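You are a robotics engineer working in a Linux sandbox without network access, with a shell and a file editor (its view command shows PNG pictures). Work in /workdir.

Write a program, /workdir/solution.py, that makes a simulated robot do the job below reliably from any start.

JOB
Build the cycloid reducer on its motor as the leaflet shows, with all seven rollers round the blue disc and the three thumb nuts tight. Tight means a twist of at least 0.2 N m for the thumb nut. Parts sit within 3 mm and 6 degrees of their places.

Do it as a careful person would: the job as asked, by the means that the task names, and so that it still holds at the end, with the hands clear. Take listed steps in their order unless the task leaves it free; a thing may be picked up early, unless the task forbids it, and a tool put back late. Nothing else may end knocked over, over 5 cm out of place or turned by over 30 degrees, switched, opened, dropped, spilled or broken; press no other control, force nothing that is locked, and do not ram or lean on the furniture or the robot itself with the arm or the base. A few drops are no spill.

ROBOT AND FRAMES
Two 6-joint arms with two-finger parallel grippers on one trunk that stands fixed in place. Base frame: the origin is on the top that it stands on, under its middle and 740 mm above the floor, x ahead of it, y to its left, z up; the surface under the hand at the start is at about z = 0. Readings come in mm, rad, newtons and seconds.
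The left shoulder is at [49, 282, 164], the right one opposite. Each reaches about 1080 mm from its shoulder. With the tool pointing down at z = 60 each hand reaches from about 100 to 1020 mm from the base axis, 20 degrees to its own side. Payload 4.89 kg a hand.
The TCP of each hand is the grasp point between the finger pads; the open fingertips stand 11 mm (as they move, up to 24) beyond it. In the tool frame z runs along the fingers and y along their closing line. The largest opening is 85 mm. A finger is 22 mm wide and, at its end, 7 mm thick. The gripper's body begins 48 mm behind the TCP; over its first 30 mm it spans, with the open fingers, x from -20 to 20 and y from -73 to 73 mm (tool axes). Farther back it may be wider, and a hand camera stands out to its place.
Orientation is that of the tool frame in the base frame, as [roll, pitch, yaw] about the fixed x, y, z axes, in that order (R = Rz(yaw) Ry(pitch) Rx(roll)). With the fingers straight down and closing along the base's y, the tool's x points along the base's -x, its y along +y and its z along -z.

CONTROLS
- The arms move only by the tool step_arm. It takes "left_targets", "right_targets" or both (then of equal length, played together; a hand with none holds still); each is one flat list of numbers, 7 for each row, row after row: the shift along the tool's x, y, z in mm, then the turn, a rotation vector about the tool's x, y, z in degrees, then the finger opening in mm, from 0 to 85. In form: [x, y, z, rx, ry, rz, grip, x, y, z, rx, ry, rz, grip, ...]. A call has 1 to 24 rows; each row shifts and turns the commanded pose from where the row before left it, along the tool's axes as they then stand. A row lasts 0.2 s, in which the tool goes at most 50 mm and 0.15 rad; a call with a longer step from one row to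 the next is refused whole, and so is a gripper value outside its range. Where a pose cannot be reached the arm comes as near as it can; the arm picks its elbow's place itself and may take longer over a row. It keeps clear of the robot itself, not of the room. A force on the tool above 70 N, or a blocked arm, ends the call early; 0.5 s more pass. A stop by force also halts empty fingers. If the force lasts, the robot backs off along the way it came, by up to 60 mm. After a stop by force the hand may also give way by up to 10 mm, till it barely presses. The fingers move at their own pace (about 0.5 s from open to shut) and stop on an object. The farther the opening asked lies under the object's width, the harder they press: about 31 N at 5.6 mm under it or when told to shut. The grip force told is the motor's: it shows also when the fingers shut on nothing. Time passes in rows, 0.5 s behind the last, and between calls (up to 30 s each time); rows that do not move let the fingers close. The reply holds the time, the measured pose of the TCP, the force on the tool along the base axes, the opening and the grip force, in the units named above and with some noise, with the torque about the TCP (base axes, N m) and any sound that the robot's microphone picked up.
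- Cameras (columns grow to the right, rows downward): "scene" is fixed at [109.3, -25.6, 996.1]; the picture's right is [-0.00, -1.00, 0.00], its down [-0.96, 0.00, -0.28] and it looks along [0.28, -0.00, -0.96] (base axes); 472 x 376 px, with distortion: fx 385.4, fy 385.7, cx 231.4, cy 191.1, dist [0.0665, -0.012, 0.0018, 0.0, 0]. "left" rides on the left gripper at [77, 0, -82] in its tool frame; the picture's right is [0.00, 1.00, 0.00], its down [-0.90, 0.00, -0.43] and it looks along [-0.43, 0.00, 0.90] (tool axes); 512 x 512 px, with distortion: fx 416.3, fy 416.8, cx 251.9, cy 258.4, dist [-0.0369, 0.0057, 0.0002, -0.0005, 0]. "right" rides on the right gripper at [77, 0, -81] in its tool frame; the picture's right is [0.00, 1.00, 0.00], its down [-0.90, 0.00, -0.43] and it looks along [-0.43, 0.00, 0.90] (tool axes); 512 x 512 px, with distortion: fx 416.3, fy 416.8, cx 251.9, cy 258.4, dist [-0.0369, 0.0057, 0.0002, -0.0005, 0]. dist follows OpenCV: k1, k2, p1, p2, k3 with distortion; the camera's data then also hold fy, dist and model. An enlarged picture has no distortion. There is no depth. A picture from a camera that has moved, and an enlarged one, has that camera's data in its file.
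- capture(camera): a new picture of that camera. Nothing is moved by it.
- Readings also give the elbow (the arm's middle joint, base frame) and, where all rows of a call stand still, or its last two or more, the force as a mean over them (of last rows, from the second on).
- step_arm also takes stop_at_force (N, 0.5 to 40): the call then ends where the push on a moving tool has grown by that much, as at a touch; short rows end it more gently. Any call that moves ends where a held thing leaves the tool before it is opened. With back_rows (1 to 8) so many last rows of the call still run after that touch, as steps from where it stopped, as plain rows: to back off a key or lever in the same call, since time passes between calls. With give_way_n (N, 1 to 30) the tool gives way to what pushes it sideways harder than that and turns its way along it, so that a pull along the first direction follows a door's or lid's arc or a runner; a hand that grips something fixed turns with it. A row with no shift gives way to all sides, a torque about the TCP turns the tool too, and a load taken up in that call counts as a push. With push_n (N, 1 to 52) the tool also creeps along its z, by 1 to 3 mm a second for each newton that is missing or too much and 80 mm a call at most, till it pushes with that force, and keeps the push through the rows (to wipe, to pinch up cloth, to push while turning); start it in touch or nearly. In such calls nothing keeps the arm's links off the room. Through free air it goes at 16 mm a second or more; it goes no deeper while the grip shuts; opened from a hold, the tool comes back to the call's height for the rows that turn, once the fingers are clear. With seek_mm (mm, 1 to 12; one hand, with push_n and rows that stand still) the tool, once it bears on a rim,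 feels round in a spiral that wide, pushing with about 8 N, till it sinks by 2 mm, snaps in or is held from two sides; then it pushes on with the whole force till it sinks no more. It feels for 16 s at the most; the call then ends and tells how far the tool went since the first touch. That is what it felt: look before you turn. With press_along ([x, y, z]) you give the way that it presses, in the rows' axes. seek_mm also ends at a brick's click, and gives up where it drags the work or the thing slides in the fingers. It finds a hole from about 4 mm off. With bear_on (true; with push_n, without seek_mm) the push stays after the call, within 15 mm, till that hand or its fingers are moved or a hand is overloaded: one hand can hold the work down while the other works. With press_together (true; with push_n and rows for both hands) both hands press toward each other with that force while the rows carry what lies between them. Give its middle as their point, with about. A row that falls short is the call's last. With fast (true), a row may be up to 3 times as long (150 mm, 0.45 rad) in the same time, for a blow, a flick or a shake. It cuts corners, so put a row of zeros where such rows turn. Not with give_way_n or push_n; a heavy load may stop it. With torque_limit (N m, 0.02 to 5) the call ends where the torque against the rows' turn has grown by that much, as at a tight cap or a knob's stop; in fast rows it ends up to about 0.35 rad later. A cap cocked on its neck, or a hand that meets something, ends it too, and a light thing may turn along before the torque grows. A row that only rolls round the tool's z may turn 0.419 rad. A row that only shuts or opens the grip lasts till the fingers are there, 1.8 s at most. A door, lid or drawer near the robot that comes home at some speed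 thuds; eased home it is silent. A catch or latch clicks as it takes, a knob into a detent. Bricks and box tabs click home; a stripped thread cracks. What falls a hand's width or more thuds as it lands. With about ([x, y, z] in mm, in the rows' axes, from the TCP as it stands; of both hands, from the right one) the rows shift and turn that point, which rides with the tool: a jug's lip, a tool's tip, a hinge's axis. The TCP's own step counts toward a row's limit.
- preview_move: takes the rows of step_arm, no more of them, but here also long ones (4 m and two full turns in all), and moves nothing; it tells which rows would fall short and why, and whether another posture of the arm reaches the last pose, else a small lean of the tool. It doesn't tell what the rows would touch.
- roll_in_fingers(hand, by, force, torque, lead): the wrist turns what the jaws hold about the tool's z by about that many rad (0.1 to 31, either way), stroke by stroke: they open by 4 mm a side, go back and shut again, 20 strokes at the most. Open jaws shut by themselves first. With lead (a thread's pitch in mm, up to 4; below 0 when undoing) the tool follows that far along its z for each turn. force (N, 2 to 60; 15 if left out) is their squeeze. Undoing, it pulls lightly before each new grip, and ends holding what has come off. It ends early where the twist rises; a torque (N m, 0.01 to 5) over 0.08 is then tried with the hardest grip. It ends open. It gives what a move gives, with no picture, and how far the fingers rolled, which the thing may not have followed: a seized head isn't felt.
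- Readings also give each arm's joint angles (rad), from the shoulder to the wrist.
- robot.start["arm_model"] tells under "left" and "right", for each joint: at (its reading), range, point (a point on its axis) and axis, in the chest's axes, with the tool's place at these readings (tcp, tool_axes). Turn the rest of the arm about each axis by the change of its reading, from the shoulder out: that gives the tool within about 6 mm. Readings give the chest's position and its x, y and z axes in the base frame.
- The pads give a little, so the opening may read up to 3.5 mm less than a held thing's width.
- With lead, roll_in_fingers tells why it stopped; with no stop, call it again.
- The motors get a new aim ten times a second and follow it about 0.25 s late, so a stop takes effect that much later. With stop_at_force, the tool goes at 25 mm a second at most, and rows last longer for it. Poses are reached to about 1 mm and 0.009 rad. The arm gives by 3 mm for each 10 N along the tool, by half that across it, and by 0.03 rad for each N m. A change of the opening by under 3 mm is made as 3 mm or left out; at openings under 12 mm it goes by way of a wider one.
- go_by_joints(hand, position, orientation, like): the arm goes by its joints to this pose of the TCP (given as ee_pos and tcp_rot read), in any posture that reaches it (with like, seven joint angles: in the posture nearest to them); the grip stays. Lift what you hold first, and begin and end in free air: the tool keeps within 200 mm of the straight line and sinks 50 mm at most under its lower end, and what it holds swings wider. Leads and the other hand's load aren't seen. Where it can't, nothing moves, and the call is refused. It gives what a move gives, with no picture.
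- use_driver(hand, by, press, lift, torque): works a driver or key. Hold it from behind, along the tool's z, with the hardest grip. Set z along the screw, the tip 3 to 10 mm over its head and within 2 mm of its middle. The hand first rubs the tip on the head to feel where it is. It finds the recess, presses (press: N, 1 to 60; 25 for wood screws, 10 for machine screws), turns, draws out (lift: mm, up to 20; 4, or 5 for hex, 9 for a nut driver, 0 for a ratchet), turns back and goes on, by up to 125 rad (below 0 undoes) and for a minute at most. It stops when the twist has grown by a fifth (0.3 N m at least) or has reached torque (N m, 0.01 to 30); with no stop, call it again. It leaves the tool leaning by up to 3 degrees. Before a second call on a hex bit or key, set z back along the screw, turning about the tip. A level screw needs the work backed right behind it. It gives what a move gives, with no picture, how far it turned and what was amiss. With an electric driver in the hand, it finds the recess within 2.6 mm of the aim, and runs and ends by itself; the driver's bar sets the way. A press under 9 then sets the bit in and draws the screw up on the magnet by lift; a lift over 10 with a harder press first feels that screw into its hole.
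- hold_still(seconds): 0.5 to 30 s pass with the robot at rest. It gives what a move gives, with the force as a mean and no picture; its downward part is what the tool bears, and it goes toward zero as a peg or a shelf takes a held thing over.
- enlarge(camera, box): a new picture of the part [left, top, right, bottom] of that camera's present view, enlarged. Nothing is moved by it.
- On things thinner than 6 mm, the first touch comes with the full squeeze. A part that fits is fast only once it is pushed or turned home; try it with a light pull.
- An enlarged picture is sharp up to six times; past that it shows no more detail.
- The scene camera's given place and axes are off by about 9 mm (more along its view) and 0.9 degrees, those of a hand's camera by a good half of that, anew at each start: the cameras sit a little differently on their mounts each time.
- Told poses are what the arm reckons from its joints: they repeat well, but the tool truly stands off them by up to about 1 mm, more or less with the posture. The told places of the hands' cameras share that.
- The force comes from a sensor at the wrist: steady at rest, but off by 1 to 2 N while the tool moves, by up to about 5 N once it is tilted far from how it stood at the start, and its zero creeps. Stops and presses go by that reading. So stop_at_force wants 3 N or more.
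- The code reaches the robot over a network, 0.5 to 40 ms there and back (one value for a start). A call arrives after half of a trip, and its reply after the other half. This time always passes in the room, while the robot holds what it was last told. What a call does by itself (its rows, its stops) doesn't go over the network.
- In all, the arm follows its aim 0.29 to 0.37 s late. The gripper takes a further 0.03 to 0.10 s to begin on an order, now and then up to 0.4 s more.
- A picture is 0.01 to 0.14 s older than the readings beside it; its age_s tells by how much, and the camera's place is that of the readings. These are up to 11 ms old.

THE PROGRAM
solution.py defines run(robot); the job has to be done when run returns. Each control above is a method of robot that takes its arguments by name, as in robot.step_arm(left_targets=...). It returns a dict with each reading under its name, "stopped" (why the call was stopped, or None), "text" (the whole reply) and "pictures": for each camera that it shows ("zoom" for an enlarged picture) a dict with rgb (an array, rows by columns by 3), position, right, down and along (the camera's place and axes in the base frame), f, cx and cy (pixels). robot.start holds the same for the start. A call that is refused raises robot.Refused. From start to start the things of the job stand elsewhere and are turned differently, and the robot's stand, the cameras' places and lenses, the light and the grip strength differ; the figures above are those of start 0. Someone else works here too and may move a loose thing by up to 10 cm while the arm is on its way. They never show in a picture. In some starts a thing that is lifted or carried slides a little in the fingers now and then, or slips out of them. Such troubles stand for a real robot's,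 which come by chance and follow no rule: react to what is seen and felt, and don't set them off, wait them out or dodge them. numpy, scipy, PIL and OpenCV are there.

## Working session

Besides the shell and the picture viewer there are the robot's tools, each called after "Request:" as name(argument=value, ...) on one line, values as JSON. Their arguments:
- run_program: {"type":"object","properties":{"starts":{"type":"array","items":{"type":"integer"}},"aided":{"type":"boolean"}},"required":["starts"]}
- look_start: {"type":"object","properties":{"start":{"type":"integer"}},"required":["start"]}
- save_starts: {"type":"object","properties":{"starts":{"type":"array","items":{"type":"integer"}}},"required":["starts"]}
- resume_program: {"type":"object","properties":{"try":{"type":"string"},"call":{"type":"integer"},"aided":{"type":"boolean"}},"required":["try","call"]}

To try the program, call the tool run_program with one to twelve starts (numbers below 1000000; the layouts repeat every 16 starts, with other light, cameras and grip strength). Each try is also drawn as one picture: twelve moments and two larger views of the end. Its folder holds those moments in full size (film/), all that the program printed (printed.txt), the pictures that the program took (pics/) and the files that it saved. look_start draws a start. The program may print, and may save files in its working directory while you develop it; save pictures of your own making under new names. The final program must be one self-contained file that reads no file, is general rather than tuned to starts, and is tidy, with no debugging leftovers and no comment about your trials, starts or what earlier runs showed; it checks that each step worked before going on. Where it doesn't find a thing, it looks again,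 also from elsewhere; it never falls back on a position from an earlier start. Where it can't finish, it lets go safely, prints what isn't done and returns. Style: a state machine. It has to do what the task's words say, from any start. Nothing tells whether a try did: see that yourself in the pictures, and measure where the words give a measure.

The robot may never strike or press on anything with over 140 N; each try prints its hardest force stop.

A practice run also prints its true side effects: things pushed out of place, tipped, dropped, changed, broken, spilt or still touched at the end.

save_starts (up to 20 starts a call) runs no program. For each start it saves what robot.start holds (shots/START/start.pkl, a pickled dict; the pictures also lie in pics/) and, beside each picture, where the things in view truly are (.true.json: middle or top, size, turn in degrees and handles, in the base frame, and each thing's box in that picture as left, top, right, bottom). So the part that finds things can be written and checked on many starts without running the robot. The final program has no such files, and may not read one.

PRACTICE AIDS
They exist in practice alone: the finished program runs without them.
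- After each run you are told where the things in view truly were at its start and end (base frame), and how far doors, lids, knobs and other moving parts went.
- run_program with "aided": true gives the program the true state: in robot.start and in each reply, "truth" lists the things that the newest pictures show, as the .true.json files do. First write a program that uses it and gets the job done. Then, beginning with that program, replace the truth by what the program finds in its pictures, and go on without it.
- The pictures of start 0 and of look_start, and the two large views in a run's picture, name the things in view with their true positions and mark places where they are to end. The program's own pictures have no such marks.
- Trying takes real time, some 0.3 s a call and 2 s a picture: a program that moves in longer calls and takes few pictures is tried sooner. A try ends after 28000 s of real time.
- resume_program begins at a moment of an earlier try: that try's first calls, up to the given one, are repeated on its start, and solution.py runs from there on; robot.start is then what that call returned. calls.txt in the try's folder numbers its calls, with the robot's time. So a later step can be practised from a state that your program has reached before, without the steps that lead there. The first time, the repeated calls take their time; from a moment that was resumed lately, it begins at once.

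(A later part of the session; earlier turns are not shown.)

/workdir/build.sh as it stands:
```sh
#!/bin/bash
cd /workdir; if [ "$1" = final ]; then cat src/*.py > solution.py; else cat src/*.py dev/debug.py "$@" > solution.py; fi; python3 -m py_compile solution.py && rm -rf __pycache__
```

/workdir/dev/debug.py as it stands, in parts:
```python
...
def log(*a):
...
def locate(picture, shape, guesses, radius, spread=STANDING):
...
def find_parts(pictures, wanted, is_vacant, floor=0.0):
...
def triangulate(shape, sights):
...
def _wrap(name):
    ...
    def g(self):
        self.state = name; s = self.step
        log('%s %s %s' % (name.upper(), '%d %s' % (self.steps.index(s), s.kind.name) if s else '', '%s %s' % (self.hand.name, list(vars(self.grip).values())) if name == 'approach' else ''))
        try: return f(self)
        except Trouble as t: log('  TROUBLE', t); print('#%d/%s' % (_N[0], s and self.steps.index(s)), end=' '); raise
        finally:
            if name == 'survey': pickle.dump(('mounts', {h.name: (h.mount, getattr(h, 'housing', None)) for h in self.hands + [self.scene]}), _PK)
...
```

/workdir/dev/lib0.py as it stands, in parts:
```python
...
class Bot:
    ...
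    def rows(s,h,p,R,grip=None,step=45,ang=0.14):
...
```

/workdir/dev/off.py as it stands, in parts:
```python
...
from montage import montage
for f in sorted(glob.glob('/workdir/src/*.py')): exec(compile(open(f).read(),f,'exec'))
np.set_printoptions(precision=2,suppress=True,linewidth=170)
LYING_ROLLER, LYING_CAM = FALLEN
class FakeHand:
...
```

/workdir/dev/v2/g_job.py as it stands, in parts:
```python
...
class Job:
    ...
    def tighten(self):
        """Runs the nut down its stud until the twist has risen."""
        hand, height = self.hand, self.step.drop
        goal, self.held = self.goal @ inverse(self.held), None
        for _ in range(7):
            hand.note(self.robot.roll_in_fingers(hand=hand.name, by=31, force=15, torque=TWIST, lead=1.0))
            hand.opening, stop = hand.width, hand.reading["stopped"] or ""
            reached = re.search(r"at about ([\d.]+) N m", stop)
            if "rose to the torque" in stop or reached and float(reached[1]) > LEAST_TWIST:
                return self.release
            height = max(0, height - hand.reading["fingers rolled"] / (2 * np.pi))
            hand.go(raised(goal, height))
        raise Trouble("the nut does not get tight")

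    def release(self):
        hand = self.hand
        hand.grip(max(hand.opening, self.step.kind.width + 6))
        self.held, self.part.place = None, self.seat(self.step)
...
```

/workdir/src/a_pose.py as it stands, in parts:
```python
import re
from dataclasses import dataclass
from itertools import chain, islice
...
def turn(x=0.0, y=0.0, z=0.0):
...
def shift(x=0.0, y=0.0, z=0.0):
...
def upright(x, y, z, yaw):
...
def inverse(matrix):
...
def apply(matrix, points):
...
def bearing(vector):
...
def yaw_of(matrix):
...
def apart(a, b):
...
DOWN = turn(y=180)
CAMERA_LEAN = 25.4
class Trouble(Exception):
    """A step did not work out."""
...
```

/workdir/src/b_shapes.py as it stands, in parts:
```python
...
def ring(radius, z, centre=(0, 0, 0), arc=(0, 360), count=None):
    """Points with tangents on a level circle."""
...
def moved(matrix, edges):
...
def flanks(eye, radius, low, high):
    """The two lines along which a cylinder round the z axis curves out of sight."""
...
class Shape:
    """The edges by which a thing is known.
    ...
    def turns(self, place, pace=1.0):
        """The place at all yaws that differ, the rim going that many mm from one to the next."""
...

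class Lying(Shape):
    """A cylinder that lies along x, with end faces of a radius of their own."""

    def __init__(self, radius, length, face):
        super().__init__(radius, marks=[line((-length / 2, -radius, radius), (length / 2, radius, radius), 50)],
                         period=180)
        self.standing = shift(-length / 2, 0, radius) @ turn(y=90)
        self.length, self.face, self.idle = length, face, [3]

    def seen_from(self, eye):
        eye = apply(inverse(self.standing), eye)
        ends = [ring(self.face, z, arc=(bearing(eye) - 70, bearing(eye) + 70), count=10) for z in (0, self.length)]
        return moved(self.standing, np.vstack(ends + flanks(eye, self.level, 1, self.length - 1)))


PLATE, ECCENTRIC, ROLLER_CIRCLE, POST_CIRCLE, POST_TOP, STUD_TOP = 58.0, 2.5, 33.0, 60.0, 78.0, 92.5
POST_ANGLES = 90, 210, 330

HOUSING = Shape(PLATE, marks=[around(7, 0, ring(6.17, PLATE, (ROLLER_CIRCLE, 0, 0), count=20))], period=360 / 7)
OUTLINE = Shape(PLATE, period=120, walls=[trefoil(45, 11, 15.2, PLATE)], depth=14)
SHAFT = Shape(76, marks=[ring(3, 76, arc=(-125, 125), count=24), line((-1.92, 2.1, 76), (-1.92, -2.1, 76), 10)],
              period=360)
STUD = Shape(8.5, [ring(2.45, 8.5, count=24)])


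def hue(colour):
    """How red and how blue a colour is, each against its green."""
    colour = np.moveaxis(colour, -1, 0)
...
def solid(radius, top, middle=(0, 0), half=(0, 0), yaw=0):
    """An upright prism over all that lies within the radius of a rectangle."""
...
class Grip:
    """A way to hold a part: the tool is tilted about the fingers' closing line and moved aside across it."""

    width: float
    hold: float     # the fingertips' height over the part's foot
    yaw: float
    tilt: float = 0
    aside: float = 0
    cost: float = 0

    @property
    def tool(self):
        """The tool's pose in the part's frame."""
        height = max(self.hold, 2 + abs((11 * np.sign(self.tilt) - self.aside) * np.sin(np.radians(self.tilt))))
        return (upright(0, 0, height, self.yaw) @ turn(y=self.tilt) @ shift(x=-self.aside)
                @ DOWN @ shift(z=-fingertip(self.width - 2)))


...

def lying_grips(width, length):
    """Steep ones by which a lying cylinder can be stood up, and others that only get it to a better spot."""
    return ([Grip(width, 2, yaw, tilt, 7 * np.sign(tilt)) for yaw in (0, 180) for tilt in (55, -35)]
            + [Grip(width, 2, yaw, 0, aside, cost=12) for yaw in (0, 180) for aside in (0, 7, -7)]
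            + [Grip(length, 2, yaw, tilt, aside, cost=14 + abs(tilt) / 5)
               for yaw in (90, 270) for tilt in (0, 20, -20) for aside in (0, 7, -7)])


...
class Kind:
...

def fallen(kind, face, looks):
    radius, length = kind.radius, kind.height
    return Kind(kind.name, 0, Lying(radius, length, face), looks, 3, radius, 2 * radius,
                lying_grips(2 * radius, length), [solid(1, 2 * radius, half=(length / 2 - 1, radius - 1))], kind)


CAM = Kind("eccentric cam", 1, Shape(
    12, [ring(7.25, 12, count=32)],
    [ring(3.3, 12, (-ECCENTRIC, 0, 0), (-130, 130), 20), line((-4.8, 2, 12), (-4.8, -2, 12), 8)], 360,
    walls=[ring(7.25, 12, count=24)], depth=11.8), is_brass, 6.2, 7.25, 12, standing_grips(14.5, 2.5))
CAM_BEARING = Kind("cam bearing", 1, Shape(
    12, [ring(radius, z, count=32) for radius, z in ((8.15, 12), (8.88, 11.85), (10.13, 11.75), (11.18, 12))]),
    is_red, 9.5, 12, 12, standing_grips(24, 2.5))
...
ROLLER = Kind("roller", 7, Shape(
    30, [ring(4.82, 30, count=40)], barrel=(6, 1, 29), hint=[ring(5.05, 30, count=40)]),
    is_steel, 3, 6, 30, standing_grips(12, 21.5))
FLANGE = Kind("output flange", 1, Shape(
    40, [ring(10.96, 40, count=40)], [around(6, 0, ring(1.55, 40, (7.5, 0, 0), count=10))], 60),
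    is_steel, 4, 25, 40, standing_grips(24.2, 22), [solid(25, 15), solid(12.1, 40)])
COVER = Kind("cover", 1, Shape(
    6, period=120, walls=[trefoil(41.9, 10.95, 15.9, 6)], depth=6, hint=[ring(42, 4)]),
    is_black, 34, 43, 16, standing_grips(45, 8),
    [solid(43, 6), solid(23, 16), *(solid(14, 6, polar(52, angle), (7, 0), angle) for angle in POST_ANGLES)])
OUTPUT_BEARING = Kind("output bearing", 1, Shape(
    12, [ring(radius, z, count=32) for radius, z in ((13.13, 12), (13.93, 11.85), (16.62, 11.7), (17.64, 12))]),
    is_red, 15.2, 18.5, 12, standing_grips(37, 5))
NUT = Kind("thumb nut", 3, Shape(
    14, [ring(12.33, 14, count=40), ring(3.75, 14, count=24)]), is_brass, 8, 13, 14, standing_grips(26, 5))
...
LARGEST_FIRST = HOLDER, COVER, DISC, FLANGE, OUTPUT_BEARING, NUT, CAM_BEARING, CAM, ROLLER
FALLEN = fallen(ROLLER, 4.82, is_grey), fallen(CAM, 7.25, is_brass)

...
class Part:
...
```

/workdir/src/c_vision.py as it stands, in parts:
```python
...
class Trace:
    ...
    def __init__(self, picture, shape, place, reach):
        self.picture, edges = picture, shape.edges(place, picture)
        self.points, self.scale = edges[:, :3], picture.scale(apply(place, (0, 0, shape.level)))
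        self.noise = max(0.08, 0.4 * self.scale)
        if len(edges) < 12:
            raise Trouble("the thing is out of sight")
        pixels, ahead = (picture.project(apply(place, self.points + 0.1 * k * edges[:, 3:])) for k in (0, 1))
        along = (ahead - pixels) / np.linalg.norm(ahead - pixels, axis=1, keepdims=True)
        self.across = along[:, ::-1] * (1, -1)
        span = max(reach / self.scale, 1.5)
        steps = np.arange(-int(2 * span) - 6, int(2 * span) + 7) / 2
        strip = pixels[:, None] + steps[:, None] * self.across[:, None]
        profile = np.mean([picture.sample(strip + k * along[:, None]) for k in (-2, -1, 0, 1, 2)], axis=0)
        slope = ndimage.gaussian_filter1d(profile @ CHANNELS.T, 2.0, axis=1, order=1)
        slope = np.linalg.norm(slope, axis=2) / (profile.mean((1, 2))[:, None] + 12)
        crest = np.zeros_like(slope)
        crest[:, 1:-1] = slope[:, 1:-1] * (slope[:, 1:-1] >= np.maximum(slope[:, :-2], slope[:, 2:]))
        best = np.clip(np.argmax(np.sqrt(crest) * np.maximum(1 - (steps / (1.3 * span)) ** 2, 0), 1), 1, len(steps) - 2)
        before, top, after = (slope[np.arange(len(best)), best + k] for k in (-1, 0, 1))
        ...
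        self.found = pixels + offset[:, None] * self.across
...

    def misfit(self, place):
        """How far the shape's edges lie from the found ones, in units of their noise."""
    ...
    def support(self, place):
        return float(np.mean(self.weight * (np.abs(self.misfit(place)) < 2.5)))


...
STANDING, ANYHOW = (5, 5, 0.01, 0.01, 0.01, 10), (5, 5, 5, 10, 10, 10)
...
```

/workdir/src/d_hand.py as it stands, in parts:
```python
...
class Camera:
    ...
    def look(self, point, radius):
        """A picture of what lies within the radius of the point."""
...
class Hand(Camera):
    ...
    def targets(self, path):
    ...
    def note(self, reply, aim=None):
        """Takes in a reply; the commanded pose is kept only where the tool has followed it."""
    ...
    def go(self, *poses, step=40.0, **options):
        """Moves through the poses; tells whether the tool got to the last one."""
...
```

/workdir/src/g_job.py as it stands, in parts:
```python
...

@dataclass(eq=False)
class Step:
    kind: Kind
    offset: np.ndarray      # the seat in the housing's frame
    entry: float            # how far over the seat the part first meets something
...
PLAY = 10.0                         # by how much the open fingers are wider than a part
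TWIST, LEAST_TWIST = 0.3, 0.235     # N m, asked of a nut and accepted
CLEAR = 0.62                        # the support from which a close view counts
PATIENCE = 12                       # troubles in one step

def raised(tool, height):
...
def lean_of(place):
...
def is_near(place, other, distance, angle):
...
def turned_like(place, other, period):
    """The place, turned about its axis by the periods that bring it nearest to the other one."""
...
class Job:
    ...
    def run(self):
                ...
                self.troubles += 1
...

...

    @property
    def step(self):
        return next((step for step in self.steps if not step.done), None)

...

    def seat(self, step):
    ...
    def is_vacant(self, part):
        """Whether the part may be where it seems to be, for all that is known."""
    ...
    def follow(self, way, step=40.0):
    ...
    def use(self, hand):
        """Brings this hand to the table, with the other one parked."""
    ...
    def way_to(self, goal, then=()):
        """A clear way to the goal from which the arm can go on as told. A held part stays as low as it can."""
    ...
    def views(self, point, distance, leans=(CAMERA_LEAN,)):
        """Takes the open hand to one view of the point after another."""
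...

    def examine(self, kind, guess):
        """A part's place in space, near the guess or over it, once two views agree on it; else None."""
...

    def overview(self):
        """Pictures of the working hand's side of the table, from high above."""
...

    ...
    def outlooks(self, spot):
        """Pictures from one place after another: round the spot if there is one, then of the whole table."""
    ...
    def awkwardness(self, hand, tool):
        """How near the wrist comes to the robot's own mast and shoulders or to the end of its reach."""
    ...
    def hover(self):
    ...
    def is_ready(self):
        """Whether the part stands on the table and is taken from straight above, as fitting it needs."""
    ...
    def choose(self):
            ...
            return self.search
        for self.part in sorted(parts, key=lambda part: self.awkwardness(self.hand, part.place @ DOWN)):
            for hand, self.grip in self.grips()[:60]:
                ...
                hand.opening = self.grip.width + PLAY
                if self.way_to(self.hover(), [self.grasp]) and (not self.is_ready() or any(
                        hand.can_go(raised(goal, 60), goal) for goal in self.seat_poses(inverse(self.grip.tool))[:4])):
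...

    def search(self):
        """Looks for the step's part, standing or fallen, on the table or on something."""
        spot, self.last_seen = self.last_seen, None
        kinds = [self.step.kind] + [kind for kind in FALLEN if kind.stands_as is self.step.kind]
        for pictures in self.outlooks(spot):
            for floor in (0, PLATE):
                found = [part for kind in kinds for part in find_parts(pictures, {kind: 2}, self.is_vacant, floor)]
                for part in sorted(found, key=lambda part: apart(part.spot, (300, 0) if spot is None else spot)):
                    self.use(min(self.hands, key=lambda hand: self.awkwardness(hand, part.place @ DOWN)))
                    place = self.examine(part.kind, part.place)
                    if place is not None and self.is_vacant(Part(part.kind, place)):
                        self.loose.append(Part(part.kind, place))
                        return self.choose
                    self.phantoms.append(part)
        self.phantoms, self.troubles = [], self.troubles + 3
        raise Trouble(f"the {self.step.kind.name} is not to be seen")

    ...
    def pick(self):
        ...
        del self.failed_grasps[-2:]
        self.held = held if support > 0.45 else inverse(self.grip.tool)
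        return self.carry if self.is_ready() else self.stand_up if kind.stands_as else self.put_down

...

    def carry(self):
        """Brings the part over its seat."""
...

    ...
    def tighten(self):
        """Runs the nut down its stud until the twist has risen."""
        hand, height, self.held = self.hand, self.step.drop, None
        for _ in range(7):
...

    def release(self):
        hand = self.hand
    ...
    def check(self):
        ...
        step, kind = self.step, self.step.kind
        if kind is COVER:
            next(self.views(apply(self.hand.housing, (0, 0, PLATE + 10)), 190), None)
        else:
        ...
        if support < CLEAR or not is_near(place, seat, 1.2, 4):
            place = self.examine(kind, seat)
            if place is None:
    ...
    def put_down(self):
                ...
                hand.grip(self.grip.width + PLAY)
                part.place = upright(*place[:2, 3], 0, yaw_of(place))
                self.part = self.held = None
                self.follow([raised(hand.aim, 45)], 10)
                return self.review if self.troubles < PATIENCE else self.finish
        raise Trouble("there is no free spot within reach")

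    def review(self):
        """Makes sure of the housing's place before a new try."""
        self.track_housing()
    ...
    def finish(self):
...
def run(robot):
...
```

View /workdir/dev/m1.png

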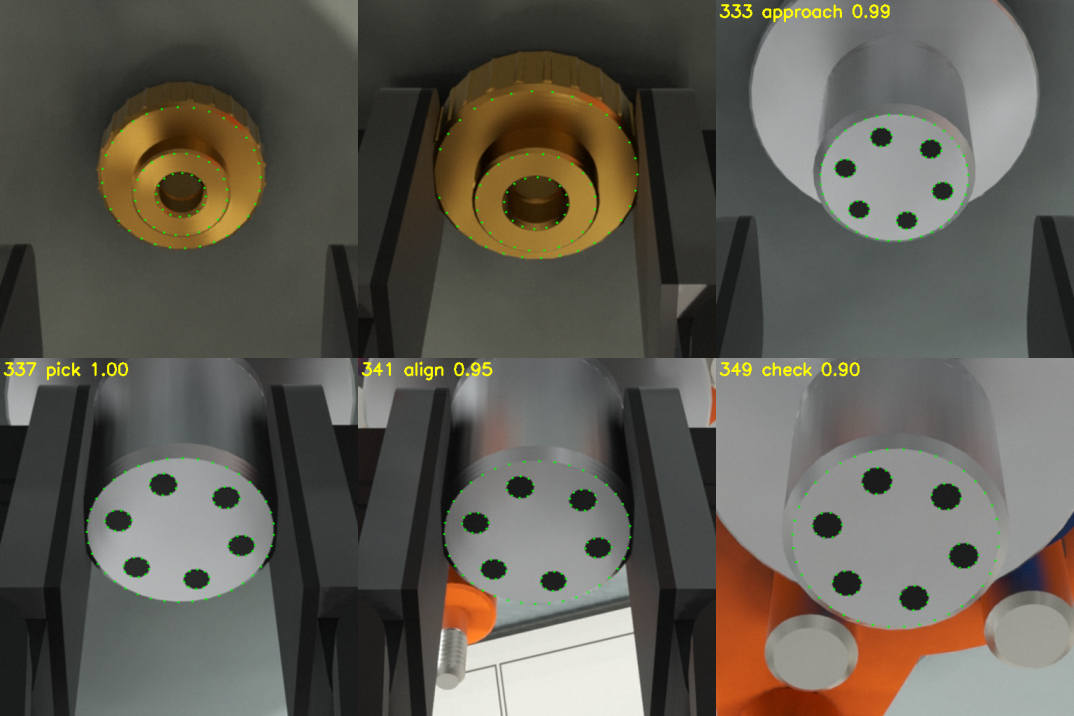

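```bash
cd /workdir; mkdir -p dev/v3; cp src/*.py dev/v3/; cat > dev/ed.py <<'E'
def sub(path, old, new):
    s=open(path).read()
    assert s.count(old)==1, (path, s.count(old), old)
    open(path,'w').write(s.replace(old,new))
def between(path, a, b, new):
    s=open(path).read()
    assert s.count(a)==1, (path,s.count(a),a)
    i=s.index(a); j=s.index(b,i)
    open(path,'w').write(s[:i]+new+s[j:])
A,B,C,D,E,F,G=['/workdir/src/'+n+'.py' for n in 'a_pose b_shapes c_vision d_hand e_scene f_room g_job'.split()]
E
cat > dev/t.py <<'E'
exec(open('dev/ed.py').read())
between(B,'class Lying(Shape):','PLATE, ECCENTRIC', '''class Lying(Shape):
    """Drums on one axis, resting on their side; each has a radius, the radius of its faces and two end heights.

    The axis runs along x and dips by the slope; its point at the middle height lies at the level over the origin.
    """

    def __init__(self, level, middle, *drums, slope=0):
        self.drums, self.standing = drums, shift(z=level) @ turn(y=90 + slope) @ shift(z=-middle)
        super().__init__(level, marks=[self.seen_from((0, 0, 1000))], period=360 if drums[1:] else 180)
        self.idle = [3]

    def seen_from(self, eye):
        eye = apply(inverse(self.standing), eye)
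        half = 180 if abs(eye[2]) > 0.5 * np.linalg.norm(eye) else 70
        arc, edges = (bearing(eye) - half, bearing(eye) + half), []
        for radius, face, low, high in self.drums:
            edges += [ring(face, z, arc=arc, count=half // 7) for z in (low, high)]
            edges += flanks(eye, radius, low + 1, high - 1)
        edges = np.vstack(edges)
        rays = edges[:, :3] + (eye - edges[:, :3]) * np.arange(1, 40)[:, None, None] / np.linalg.norm(eye)
        x, y, z = rays.T
        hidden = [(np.hypot(x, y) < radius - 0.5) & (np.abs(z - (low + high) / 2) < (high - low) / 2 - radius + face)
                  for radius, face, low, high in self.drums]
        return moved(self.standing, edges[~np.any(hidden, axis=(0, 2))])


''')
sub(B,'ring(2.45, 8.5, count=24)','ring(2, 8.5, count=24)')
between(B,'''    aside: float = 0
    cost''','''    @property
    def tool''','''    aside: float = 0
    cost: float = 0
    foot: np.ndarray = field(default_factory=pose)  # what it can be set down on, in the part's frame

''')
sub(A,'import dataclass','import dataclass, field')
between(B,'def lying_grips','@dataclass(eq=False)\nclass Kind','''def turning_grips(width, hold, aside, foot, sides):
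    """Steep grips from which a quarter turn about the closing line brings the point that is to be the foot down."""
    return [Grip(width, hold, side + yaw, tilt, aside * np.sign(tilt), foot=turn(z=side) @ shift(*foot) @ turn(y=90))
            for side in sides for yaw, tilt in ((0, 55), (180, -35))]


''')
between(B,'def fallen(','CAM = Kind','''def lying(kind, looks, reach, shape):
    """The kind on its side, with its foot that far from where it is gripped.

    Some grips stand it up; the others only get it to a spot with more room.
    """
    width, hold, sides = kind.grips[0].width, shape.level - 4, range(0, 360, 180 if shape.period == 180 else 360)
    grips = turning_grips(width, hold, max(0, 13 - shape.level), (-reach, 0, shape.level), sides)
    grips += [Grip(width, hold, yaw, 0, aside, cost=12) for yaw in (0, 180) for aside in (0, 7, -7)]
    if shape.period == 180:
        grips += [Grip(kind.height, hold, yaw, tilt, aside, cost=14 + abs(tilt) / 5)
                  for yaw in (90, 270) for tilt in (0, 20, -20) for aside in (0, 7, -7)]
    room = solid(1, 2 * kind.radius, (kind.height / 2 - reach, 0), (kind.height / 2 - 1, kind.radius - 1))
    return Kind(kind.name, 0, shape, looks, 3, kind.radius, 2 * kind.radius, grips, [room], kind)


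''')
sub(B,'((8.15, 12), (8.88, 11.85), (10.13, 11.75), (11.18, 12))','((8.15, 12), (8.9, 11.85), (10.22, 11.75), (11.2, 12))')
sub(B,'((13.13, 12), (13.93, 11.85), (16.62, 11.7), (17.64, 12))','((13.15, 12), (13.96, 11.85), (16.7, 11.7), (17.68, 12))')
between(B,'FALLEN = ','\n\n@dataclass(eq=False)\nclass Part','''FALLEN = (
    lying(CAM, is_brass, 6, Lying(7.25, 6, (7.25, 7.25, 0, 12))),
    lying(CAM_BEARING, is_grey, 6, Lying(12, 6, (12, 11.2, 0, 12))),
    lying(ROLLER, is_grey, 15, Lying(6, 15, (6, 4.82, 0, 30))),
    lying(FLANGE, is_grey, 37, Lying(15.3, 30, (25, 24.5, 9, 15), (12.1, 10.96, 12, 40), slope=27)),
    lying(OUTPUT_BEARING, is_grey, 6, Lying(18.5, 6, (18.5, 17.68, 0, 12))),
    lying(NUT, is_brass, 9.5, Lying(13, 9.5, (13, 12.33, 5, 14), (7.5, 7.1, 0, 9))),
    Kind(NUT.name, 0, Shape(14, [ring(12.33, 9, count=32), ring(7.1, 14, count=24), ring(3.94, 14, count=16)]),
         is_brass, 5.5, 13, 14,
         turning_grips(26, 2, 9, (-13, 0, 4.5), range(0, 360, 30))
         + [Grip(26, 2.5, yaw, cost=12) for yaw in range(0, 360, 30)], stands_as=NUT))


def postures(kind):
    return [kind] + [fallen for fallen in FALLEN if fallen.stands_as is kind]
''')
sub(C,'''        self.noise = max(0.08, 0.4 * self.scale)
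''','''        self.noise = max(0.08, 0.4 * self.scale)
        self.leeway = 2.5 + 0.008 * min(shape.extent, 25) / self.noise
''')
sub(C,'(np.abs(self.misfit(place)) < 2.5)','(np.abs(self.misfit(place)) < self.leeway)')
between(G,'    def examine(self','    def overview','''    def examine(self, guess):
        """The step's part in whatever posture, near the guessed one or over it, once two views agree; else None."""
        sights = {kind: [] for kind in postures(self.step.kind)}
        top, best = apply(guess.place, (0, 0, guess.kind.shape.level + 8)), (CLEAR, None, None)
        for _ in islice(self.views(top, 190, (CAMERA_LEAN, 5)), 4):
            picture = self.hand.look(top, max(kind.shape.extent for kind in sights) + 26)
            for kind, others in sights.items():
                guesses = [place for z in range(0, 21, 5) for place in kind.shape.turns(raised(guess.place, z))]
                place, support = locate(picture, kind.shape, guesses, 18, ANYHOW)
                if support > 0.5:
                    for other in others:
                        agreed, support = triangulate(kind.shape, [other, (picture, place)])
                        if support > best[0] and agreed[2, 3] > -2.5:
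                            best = support, kind, agreed
                    others.append((picture, place))
            _, kind, place = best
            if kind:
                on_table = place[2, 3] < 2 and lean_of(place) < 10
                return Part(kind, upright(*place[:2, 3], 0, yaw_of(place)) if on_table else place)
        return None

''')
between(G,'        for self.part in sorted','                if self.way_to(self.hover()','''        for part in sorted(parts, key=lambda part: self.awkwardness(self.hand, part.place @ DOWN)):
            self.part = part
            for hand, grip in self.grips()[:60]:
                self.use(hand)
                self.grip, hand.opening = grip, grip.width + PLAY
''')
between(G,'        kinds = [self.step.kind] +','        self.phantoms, self.troubles = []','''        for pictures in self.outlooks(spot):
            for floor in (0, PLATE, POST_TOP):
                guesses = [part for kind in postures(self.step.kind)
                           for part in find_parts(pictures, {kind: 2}, self.is_vacant, floor)]
                for guess in sorted(guesses, key=lambda part: apart(part.spot, (300, 0) if spot is None else spot)):
                    self.use(min(self.hands, key=lambda hand: self.awkwardness(hand, guess.place @ DOWN)))
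                    part = self.examine(guess)
                    if part and self.is_vacant(part):
                        self.loose.append(part)
                        return self.choose
                    self.phantoms.append(guess)
''')
between(G,'        self.held = held if support > 0.45','    def carry','''        self.held = (held if support > CLEAR else inverse(self.grip.tool)) @ self.grip.foot
        return self.carry if self.is_ready() else self.put_down

''')
between(G,'        hand, height, self.held = ','    def release','''        hand, height = self.hand, self.step.drop
        self.part.place, self.held = self.seat(self.step), None
        for _ in range(5):
            hand.note(self.robot.roll_in_fingers(hand=hand.name, by=31, force=15, torque=TWIST, lead=1.0))
            hand.opening, stop = hand.width, hand.reading["stopped"] or ""
            reached = re.search(r"at about ([\\d.]+) N m", stop)
            if "rose to the torque" in stop or reached and float(reached[1]) > LEAST_TWIST:
                return self.release
            height = max(0, height - hand.reading["fingers rolled"] / (2 * np.pi))
            if hand.width < self.grip.width or not hand.go(raised(self.goal, height), stop_at_force=8):
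                break
        self.troubles += 4
        raise Trouble("the nut does not get tight")

''')
between(G,'            place = self.examine(kind, seat)','        if kind is COVER:\n            step.offset','''            part = self.examine(Part(kind, seat))
            if not part:
                self.last_seen = seat[:3, 3]
                raise Trouble(f"the {kind.name} is not on its seat")
            place = turned_like(part.place, seat, kind.shape.period)
            if part.kind is not kind or not is_near(place, seat, 3, 5) or abs(place[2, 3] - seat[2, 3]) > 2:
                self.loose.append(part)
                raise Trouble(f"the {kind.name} does not sit well")
''')
between(G,'''                part.place = upright(*place[:2, 3], 0, yaw_of(place))''','''        raise Trouble("there is no free spot''','''                part.place = upright(*place[:2, 3], 0, yaw_of(place))
                if part.kind.stands_as:
                    self.loose.remove(part)
                    self.last_seen = part.spot
                self.part, self.held, self.troubles = None, None, self.troubles + 1
                self.follow([raised(hand.aim, 45)], 10)
                return self.review if self.troubles < PATIENCE else self.finish
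''')
sub(G,'PATIENCE = 12                       # troubles in one step','PATIENCE = 18                       # troubles and regrips in one step')
E
python3 dev/t.py
sed -i 's/^LYING_ROLLER, LYING_CAM = FALLEN/LYING_CAM, LYING_CB, LYING_ROLLER, LYING_FLANGE, LYING_OB, LYING_NUT, UPTURNED_NUT = FALLEN/' dev/debug.py dev/off.py
sed -i 's/list(vars(self.grip).values()))/[float(v) for v in list(vars(self.grip).values())[:6]])/' dev/debug.py
./build.sh; grep -n "roll_in" runs/020_start*/log.txt | sed 's/.*lead=1.0 //' | awk '{print $1}' | sort | uniq -c;  grep -h "roll_in" runs/020_start*/log.txt | grep -o "stopped.*" | sort | uniq -c; python3 dev/t_lying.py 018_start1 018_start7 | cut -c1-170
```

```text
      1 w14.0
      1 w22.0
      2 w23.6
      1 w37.9
      8 w38.0
      3 w38.1
     61 w38.4
      4 w38.7
     12 w38.8
     11 w38.9
      1 w39.0
      1 w39.1
      4 w39.2
      2 w39.3
      2 w39.5
      2 w39.7
      1 stopped: it turns too hard, or the strokes slip, at about 0.27 N m
      1 stopped: the grip shut on nothing
     34 stopped: the twist at the wrist rose to the torque asked for
018_start1 drop 114 true [[346.0, 73.0, 6.0]] found [([347.0, 74.0, 0.0], 132), ([469.0, -42.0, 0.0], 61), ([415.0, -76.0, 0.0], 64)] 6.7
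     121 [345.9  73.    6. ] anyhow [345.2  73.7   0.7] 132.8 0.94 standing [346.1  73.    0. ] 131.4 0.85 2.4
     124 [346.1  73.    6. ] anyhow [346.9  71.7   1.4] 130.4 0.88 standing [346.4  73.    0. ] 131.5 0.9 2.0
     128 [345.9  72.9   6. ] anyhow [345.9  72.9   0.3] 131.4 0.89 standing [346.8  72.9   0. ] 131.1 0.88 3.2
    tri [346.1  73.5  -0.7] 2.0 132.1 0.92
018_start1 drop 147 true [[346.0, 73.0, 6.0], [176.0, 128.0, 6.0]] found [([177.0, 129.0, 0.0], 87), ([267.0, 287.0, 0.0], 74), ([214.0, 156.0, 0.0], 0)] 5.8
     155 [345.8  73.1   6. ] anyhow [345.8  73.1   1.1] 129.2 0.94 standing [346.3  73.2  -0. ] 131.5 0.81 2.2
     158 [346.1  73.    6. ] anyhow [346.2  72.3   1.4] 131.3 0.9 standing [346.1  73.    0. ] 131.5 0.9 2.0
     162 [346.   73.1   6. ] anyhow [346.1  73.    0.3] 131.3 0.9 standing [346.8  73.    0. ] 131.1 0.89 2.7
     165 [176.1 128.1   6. ] anyhow [175.6 128.9   0.6] 88.7 0.93 standing [175.9 128.8   0. ] 88.4 0.94 2.2
     168 [175.9 128.    6. ] anyhow [175.6 127.8   1.2] 88.6 0.94 standing [175.6 128.5   0. ] 88.5 0.94 2.4
    tri [346.3  73.    0.1] 6.5 129.1 0.93
018_start1 drop 187 true [[346.0, 73.0, 6.0], [176.0, 128.0, 6.0], [432.0, -140.0, 6.0]] found [([431.0, -140.0, 0.0], 143), ([333.0, -108.0, 0.0], -102), ([215.0, -136.0
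     194 [175.9 128.    6. ] anyhow [175.3 129.1   0.6] 88.7 0.96 standing [175.5 129.    0. ] 88.6 0.96 2.9
     197 [175.9 128.    6. ] anyhow [175.3 128.    1. ] 88.6 0.93 standing [175.3 128.6   0. ] 88.6 0.93 2.2
     203 [ 432.1 -140.     6. ] anyhow [ 431.1 -139.2    1.2] 143.2 0.89 standing [ 432.  -139.5   -0. ] 142.4 0.91 2.5
     206 [ 431.9 -140.     6. ] anyhow [ 432.5 -140.3    1. ] 141.9 0.95 standing [ 432.3 -139.7    0. ] 142.3 0.95 3.7
    tri [175.4 129.1   0.3] 0.5 88.7 0.77
018_start1 drop 187 true [[346.0, 73.0, 6.0], [176.0, 128.0, 6.0], [432.0, -140.0, 6.0]] found [([431.0, -140.0, 0.0], 143), ([333.0, -108.0, 0.0], -102), ([215.0, -136.0
     194 [175.9 128.    6. ] anyhow [175.3 129.1   0.6] 88.7 0.96 standing [175.5 129.    0. ] 88.6 0.96 2.1
     197 [175.9 128.    6. ] anyhow [175.3 128.    1. ] 88.6 0.93 standing [175.3 128.6   0. ] 88.6 0.93 2.1
     203 [ 432.1 -140.     6. ] anyhow [ 431.1 -139.2    1.2] 143.2 0.89 standing [ 432.  -139.5   -0. ] 142.4 0.91 2.0
     206 [ 431.9 -140.     6. ] anyhow [ 432.5 -140.3    1. ] 141.9 0.95 standing [ 432.3 -139.7    0. ] 142.3 0.95 2.0
    tri [175.4 129.1   0.3] 0.5 88.7 0.77
018_start7 drop 113 true [[349.0, 96.0, 6.0]] found [([348.0, 96.0, 0.0], -23), ([214.0, 158.0, 0.0], 0), ([281.0, -24.0, 0.0], 172)] 5.2
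     120 [348.9  96.    6. ] anyhow [349.   96.1  -0.7] 149.3 0.95 standing [349.   95.9  -0. ] 149.0 0.9 2.1
     123 [349.  96.   6.] anyhow [349.4  95.    0.4] 147.2 0.97 standing [348.4  95.8   0. ] 149.1 0.95 1.8
     127 [349.2  96.    6. ] anyhow [348.4  95.8   0.5] 148.1 0.91 standing [349.3  95.9   0. ] 148.5 0.86 2.3
    tri [349.   96.1  -1. ] 1.6 149.4 0.93
018_start7 drop 143 true [[349.0, 96.0, 6.0]] found [([348.0, 95.0, 0.0], -30), ([254.0, -19.0, 0.0], -2), ([283.0, -22.0, 0.0], 172)] 5.2
     150 [349.   96.1   6. ] anyhow [349.1  96.3  -1.2] 149.1 0.96 standing [348.9  96.1  -0. ] 148.9 0.87 2.1
     153 [348.9  95.9   6. ] anyhow [349.4  95.2   0.6] 147.4 0.96 standing [348.5  96.    0. ] 149.1 0.94 1.9
     157 [349.   96.2   6. ] anyhow [348.2  95.6   0.4] 148.1 0.91 standing [349.   95.8   0. ] 148.6 0.84 2.7
    tri [348.9  96.2  -0.9] 1.3 149.4 0.92
018_start7 drop 173 true [[439.0, 38.0, 6.0], [349.0, 96.0, 6.0]] found [([348.0, 94.0, 0.0], -31), ([438.0, 39.0, 0.0], -108), ([350.0, -34.0, 0.0], 87)] 5.9
     180 [439.   38.1   6. ] anyhow [438.7  37.4   0. ] 69.1 0.98 standing [439.1  38.6   0. ] 71.5 0.98 2.4
     183 [439.1  37.9   6. ] anyhow [438.5  38.    0.4] 71.8 0.96 standing [438.6  38.5  -0. ] 71.5 0.95 2.1
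     187 [439.1  38.1   6. ] anyhow [437.9  38.6   0.8] 70.1 0.8 standing [440.1  38.8   0. ] 72.6 0.81 3.1
     190 [349.  96.   6.] anyhow [349.2  96.2  -1.1] 149.2 0.93 standing [349.  96.  -0.] 148.9 0.88 2.2
     193 [349.  96.   6.] anyhow [349.3  94.9   0.7] 147.4 0.96 standing [348.3  95.8   0. ] 149.2 0.92 2.2
     197 [349.1  96.    6. ] anyhow [348.1  95.7   0.5] 148.2 0.92 standing [349.   95.8   0. ] 148.5 0.87 2.6
    tri [438.5  37.8   0.8] 1.5 71.4 0.93
018_start7 scene 367 true [[439.0, 38.0, 6.0], [349.0, 96.0, 6.0]] found [([348.0, 95.0, 0.0], 149), ([438.0, 40.0, 0.0], 72), ([117.0, 396.0, 0.0], 23)] 11.7
```

```bash
cd /workdir; cat > dev/x_exp.py <<'E'
S = int(os.getcwd().split('start')[-1]); RNG = np.random.default_rng(S)
def _drive(j, state, until):
    while state and state.__name__ not in until:
        try: state = state()
        except (Trouble, j.robot.Refused) as t:
            print(state.__name__, t); j.troubles += 1
            state = j.recover if j.troubles < PATIENCE + 4 else None
    return state
def _truth(j, spot):
    T = j.robot._r.capture(camera=j.hand.name).get('truth') or []
    log('   TRUTH', [(t['name'], t['centre'], t.get('tilt')) for t in T if apart(t['centre'], spot) < 120 and 'housing' not in t['name']])
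def _tip(j):
    _drive(j, j.survey, ('choose',)); steps = list(j.steps)
    order = [13, 10, 1, 12, 0]; order = order[S % 5:] + order[:S % 5]
    for k in order:
        j.steps = [steps[k]] + [s for s in steps if s is not steps[k]]; kind = steps[k].kind; j.troubles = 0
        keep = kind.grips; w = keep[0].width
        kind.grips = {13: turning_grips(w, 6, 0, (-13, 0, 9.5), range(0, 360, 30)), 10: turning_grips(w, 27, 0, (-25, 0, 25), range(0, 360, 30))}.get(k) or turning_grips(w, 2, 7, (-kind.radius, 0, 6), range(0, 360, 30))
        st = _drive(j, j.choose, ('put_down', 'finish')); kind.grips = keep
        if not st or st.__name__ == 'finish': print('no tip', kind.name); continue
        part = j.part; _drive(j, st, ('review', 'choose'))
        if part in j.loose: j.loose.remove(part); j.last_seen = part.spot
        others = [p for p in j.loose if p.kind is kind]
        for p in others: p.kind = Kind('x', 0, kind.shape, kind.looks, 1, kind.radius, kind.height)
        log('TIPPED', kind.name)
        if k == 13:
            keep = LYING_NUT.grips; LYING_NUT.grips = turning_grips(26, 9, 0, (-4.5, 0, 13), (180,))
            _drive(j, j.choose, ('review', 'carry', 'finish')); LYING_NUT.grips = keep; log('TIPPED twice')
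            if j.held is not None: _drive(j, j.put_down, ('review',))
        st = _drive(j, j.choose, ('carry', 'finish'))
        print(kind.name, 'righted' if st and st.__name__ == 'carry' else 'FAILED', j.troubles)
        if j.held is not None: _drive(j, j.put_down, ('review', 'choose', 'finish'))
    j.finish()
def _drops(j):
    dropped = set(); follow = j.follow
    def follow2(way, step=40.0):
        k = j.steps.index(j.step) if j.step else 0
        if j.state == 'carry' and k not in dropped and (j.step.kind is not ROLLER or RNG.random() < .4):
            dropped.add(k); h = j.hand; path = h.path(way, 25, 8)
            d = RNG.uniform(0, 90); top = max(p[2, 3] for p in path[len(path) // 2:])
            i = next((i for i, p in enumerate(path) if apart(p[:3, 3], path[-1][:3, 3]) <= d + 30), len(path) - 1); i = max(i, 1)
            if i > 10: h.go(*path[1:i - 9], step=26); path = [h.aim] + path[i - 9:]; i = 10
            path = path[:i + 4]; rows = h.targets(h.path(path[1:], 49, 8.5)); key = list(rows)[0]
            for r in range(i - 1, len(rows[key]) // 7): rows[key][7 * r + 6] = j.grip.width + 12
            h.note(j.robot.step_arm(**rows)); h.opening = j.grip.width + 12; h.note(j.robot.hold_still(seconds=1))
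            log('DROPPED', j.step.kind.name, 'at', round(d))
            raise Trouble('dropped')
        follow(way, step)
    j.follow = follow2
    st = _drive(j, j.survey, ('tighten',))
    print('reached' if st else 'FAILED', j.steps.index(j.step))
    if st: j.hand.grip(40); j.held = None; j.finish()
def _main(j):
    if S < 1000: j.run()
    elif S < 2000: _tip(j)
    else: _drops(j)
E
./build.sh dev/x_exp.py
```

```text
(no output)
```

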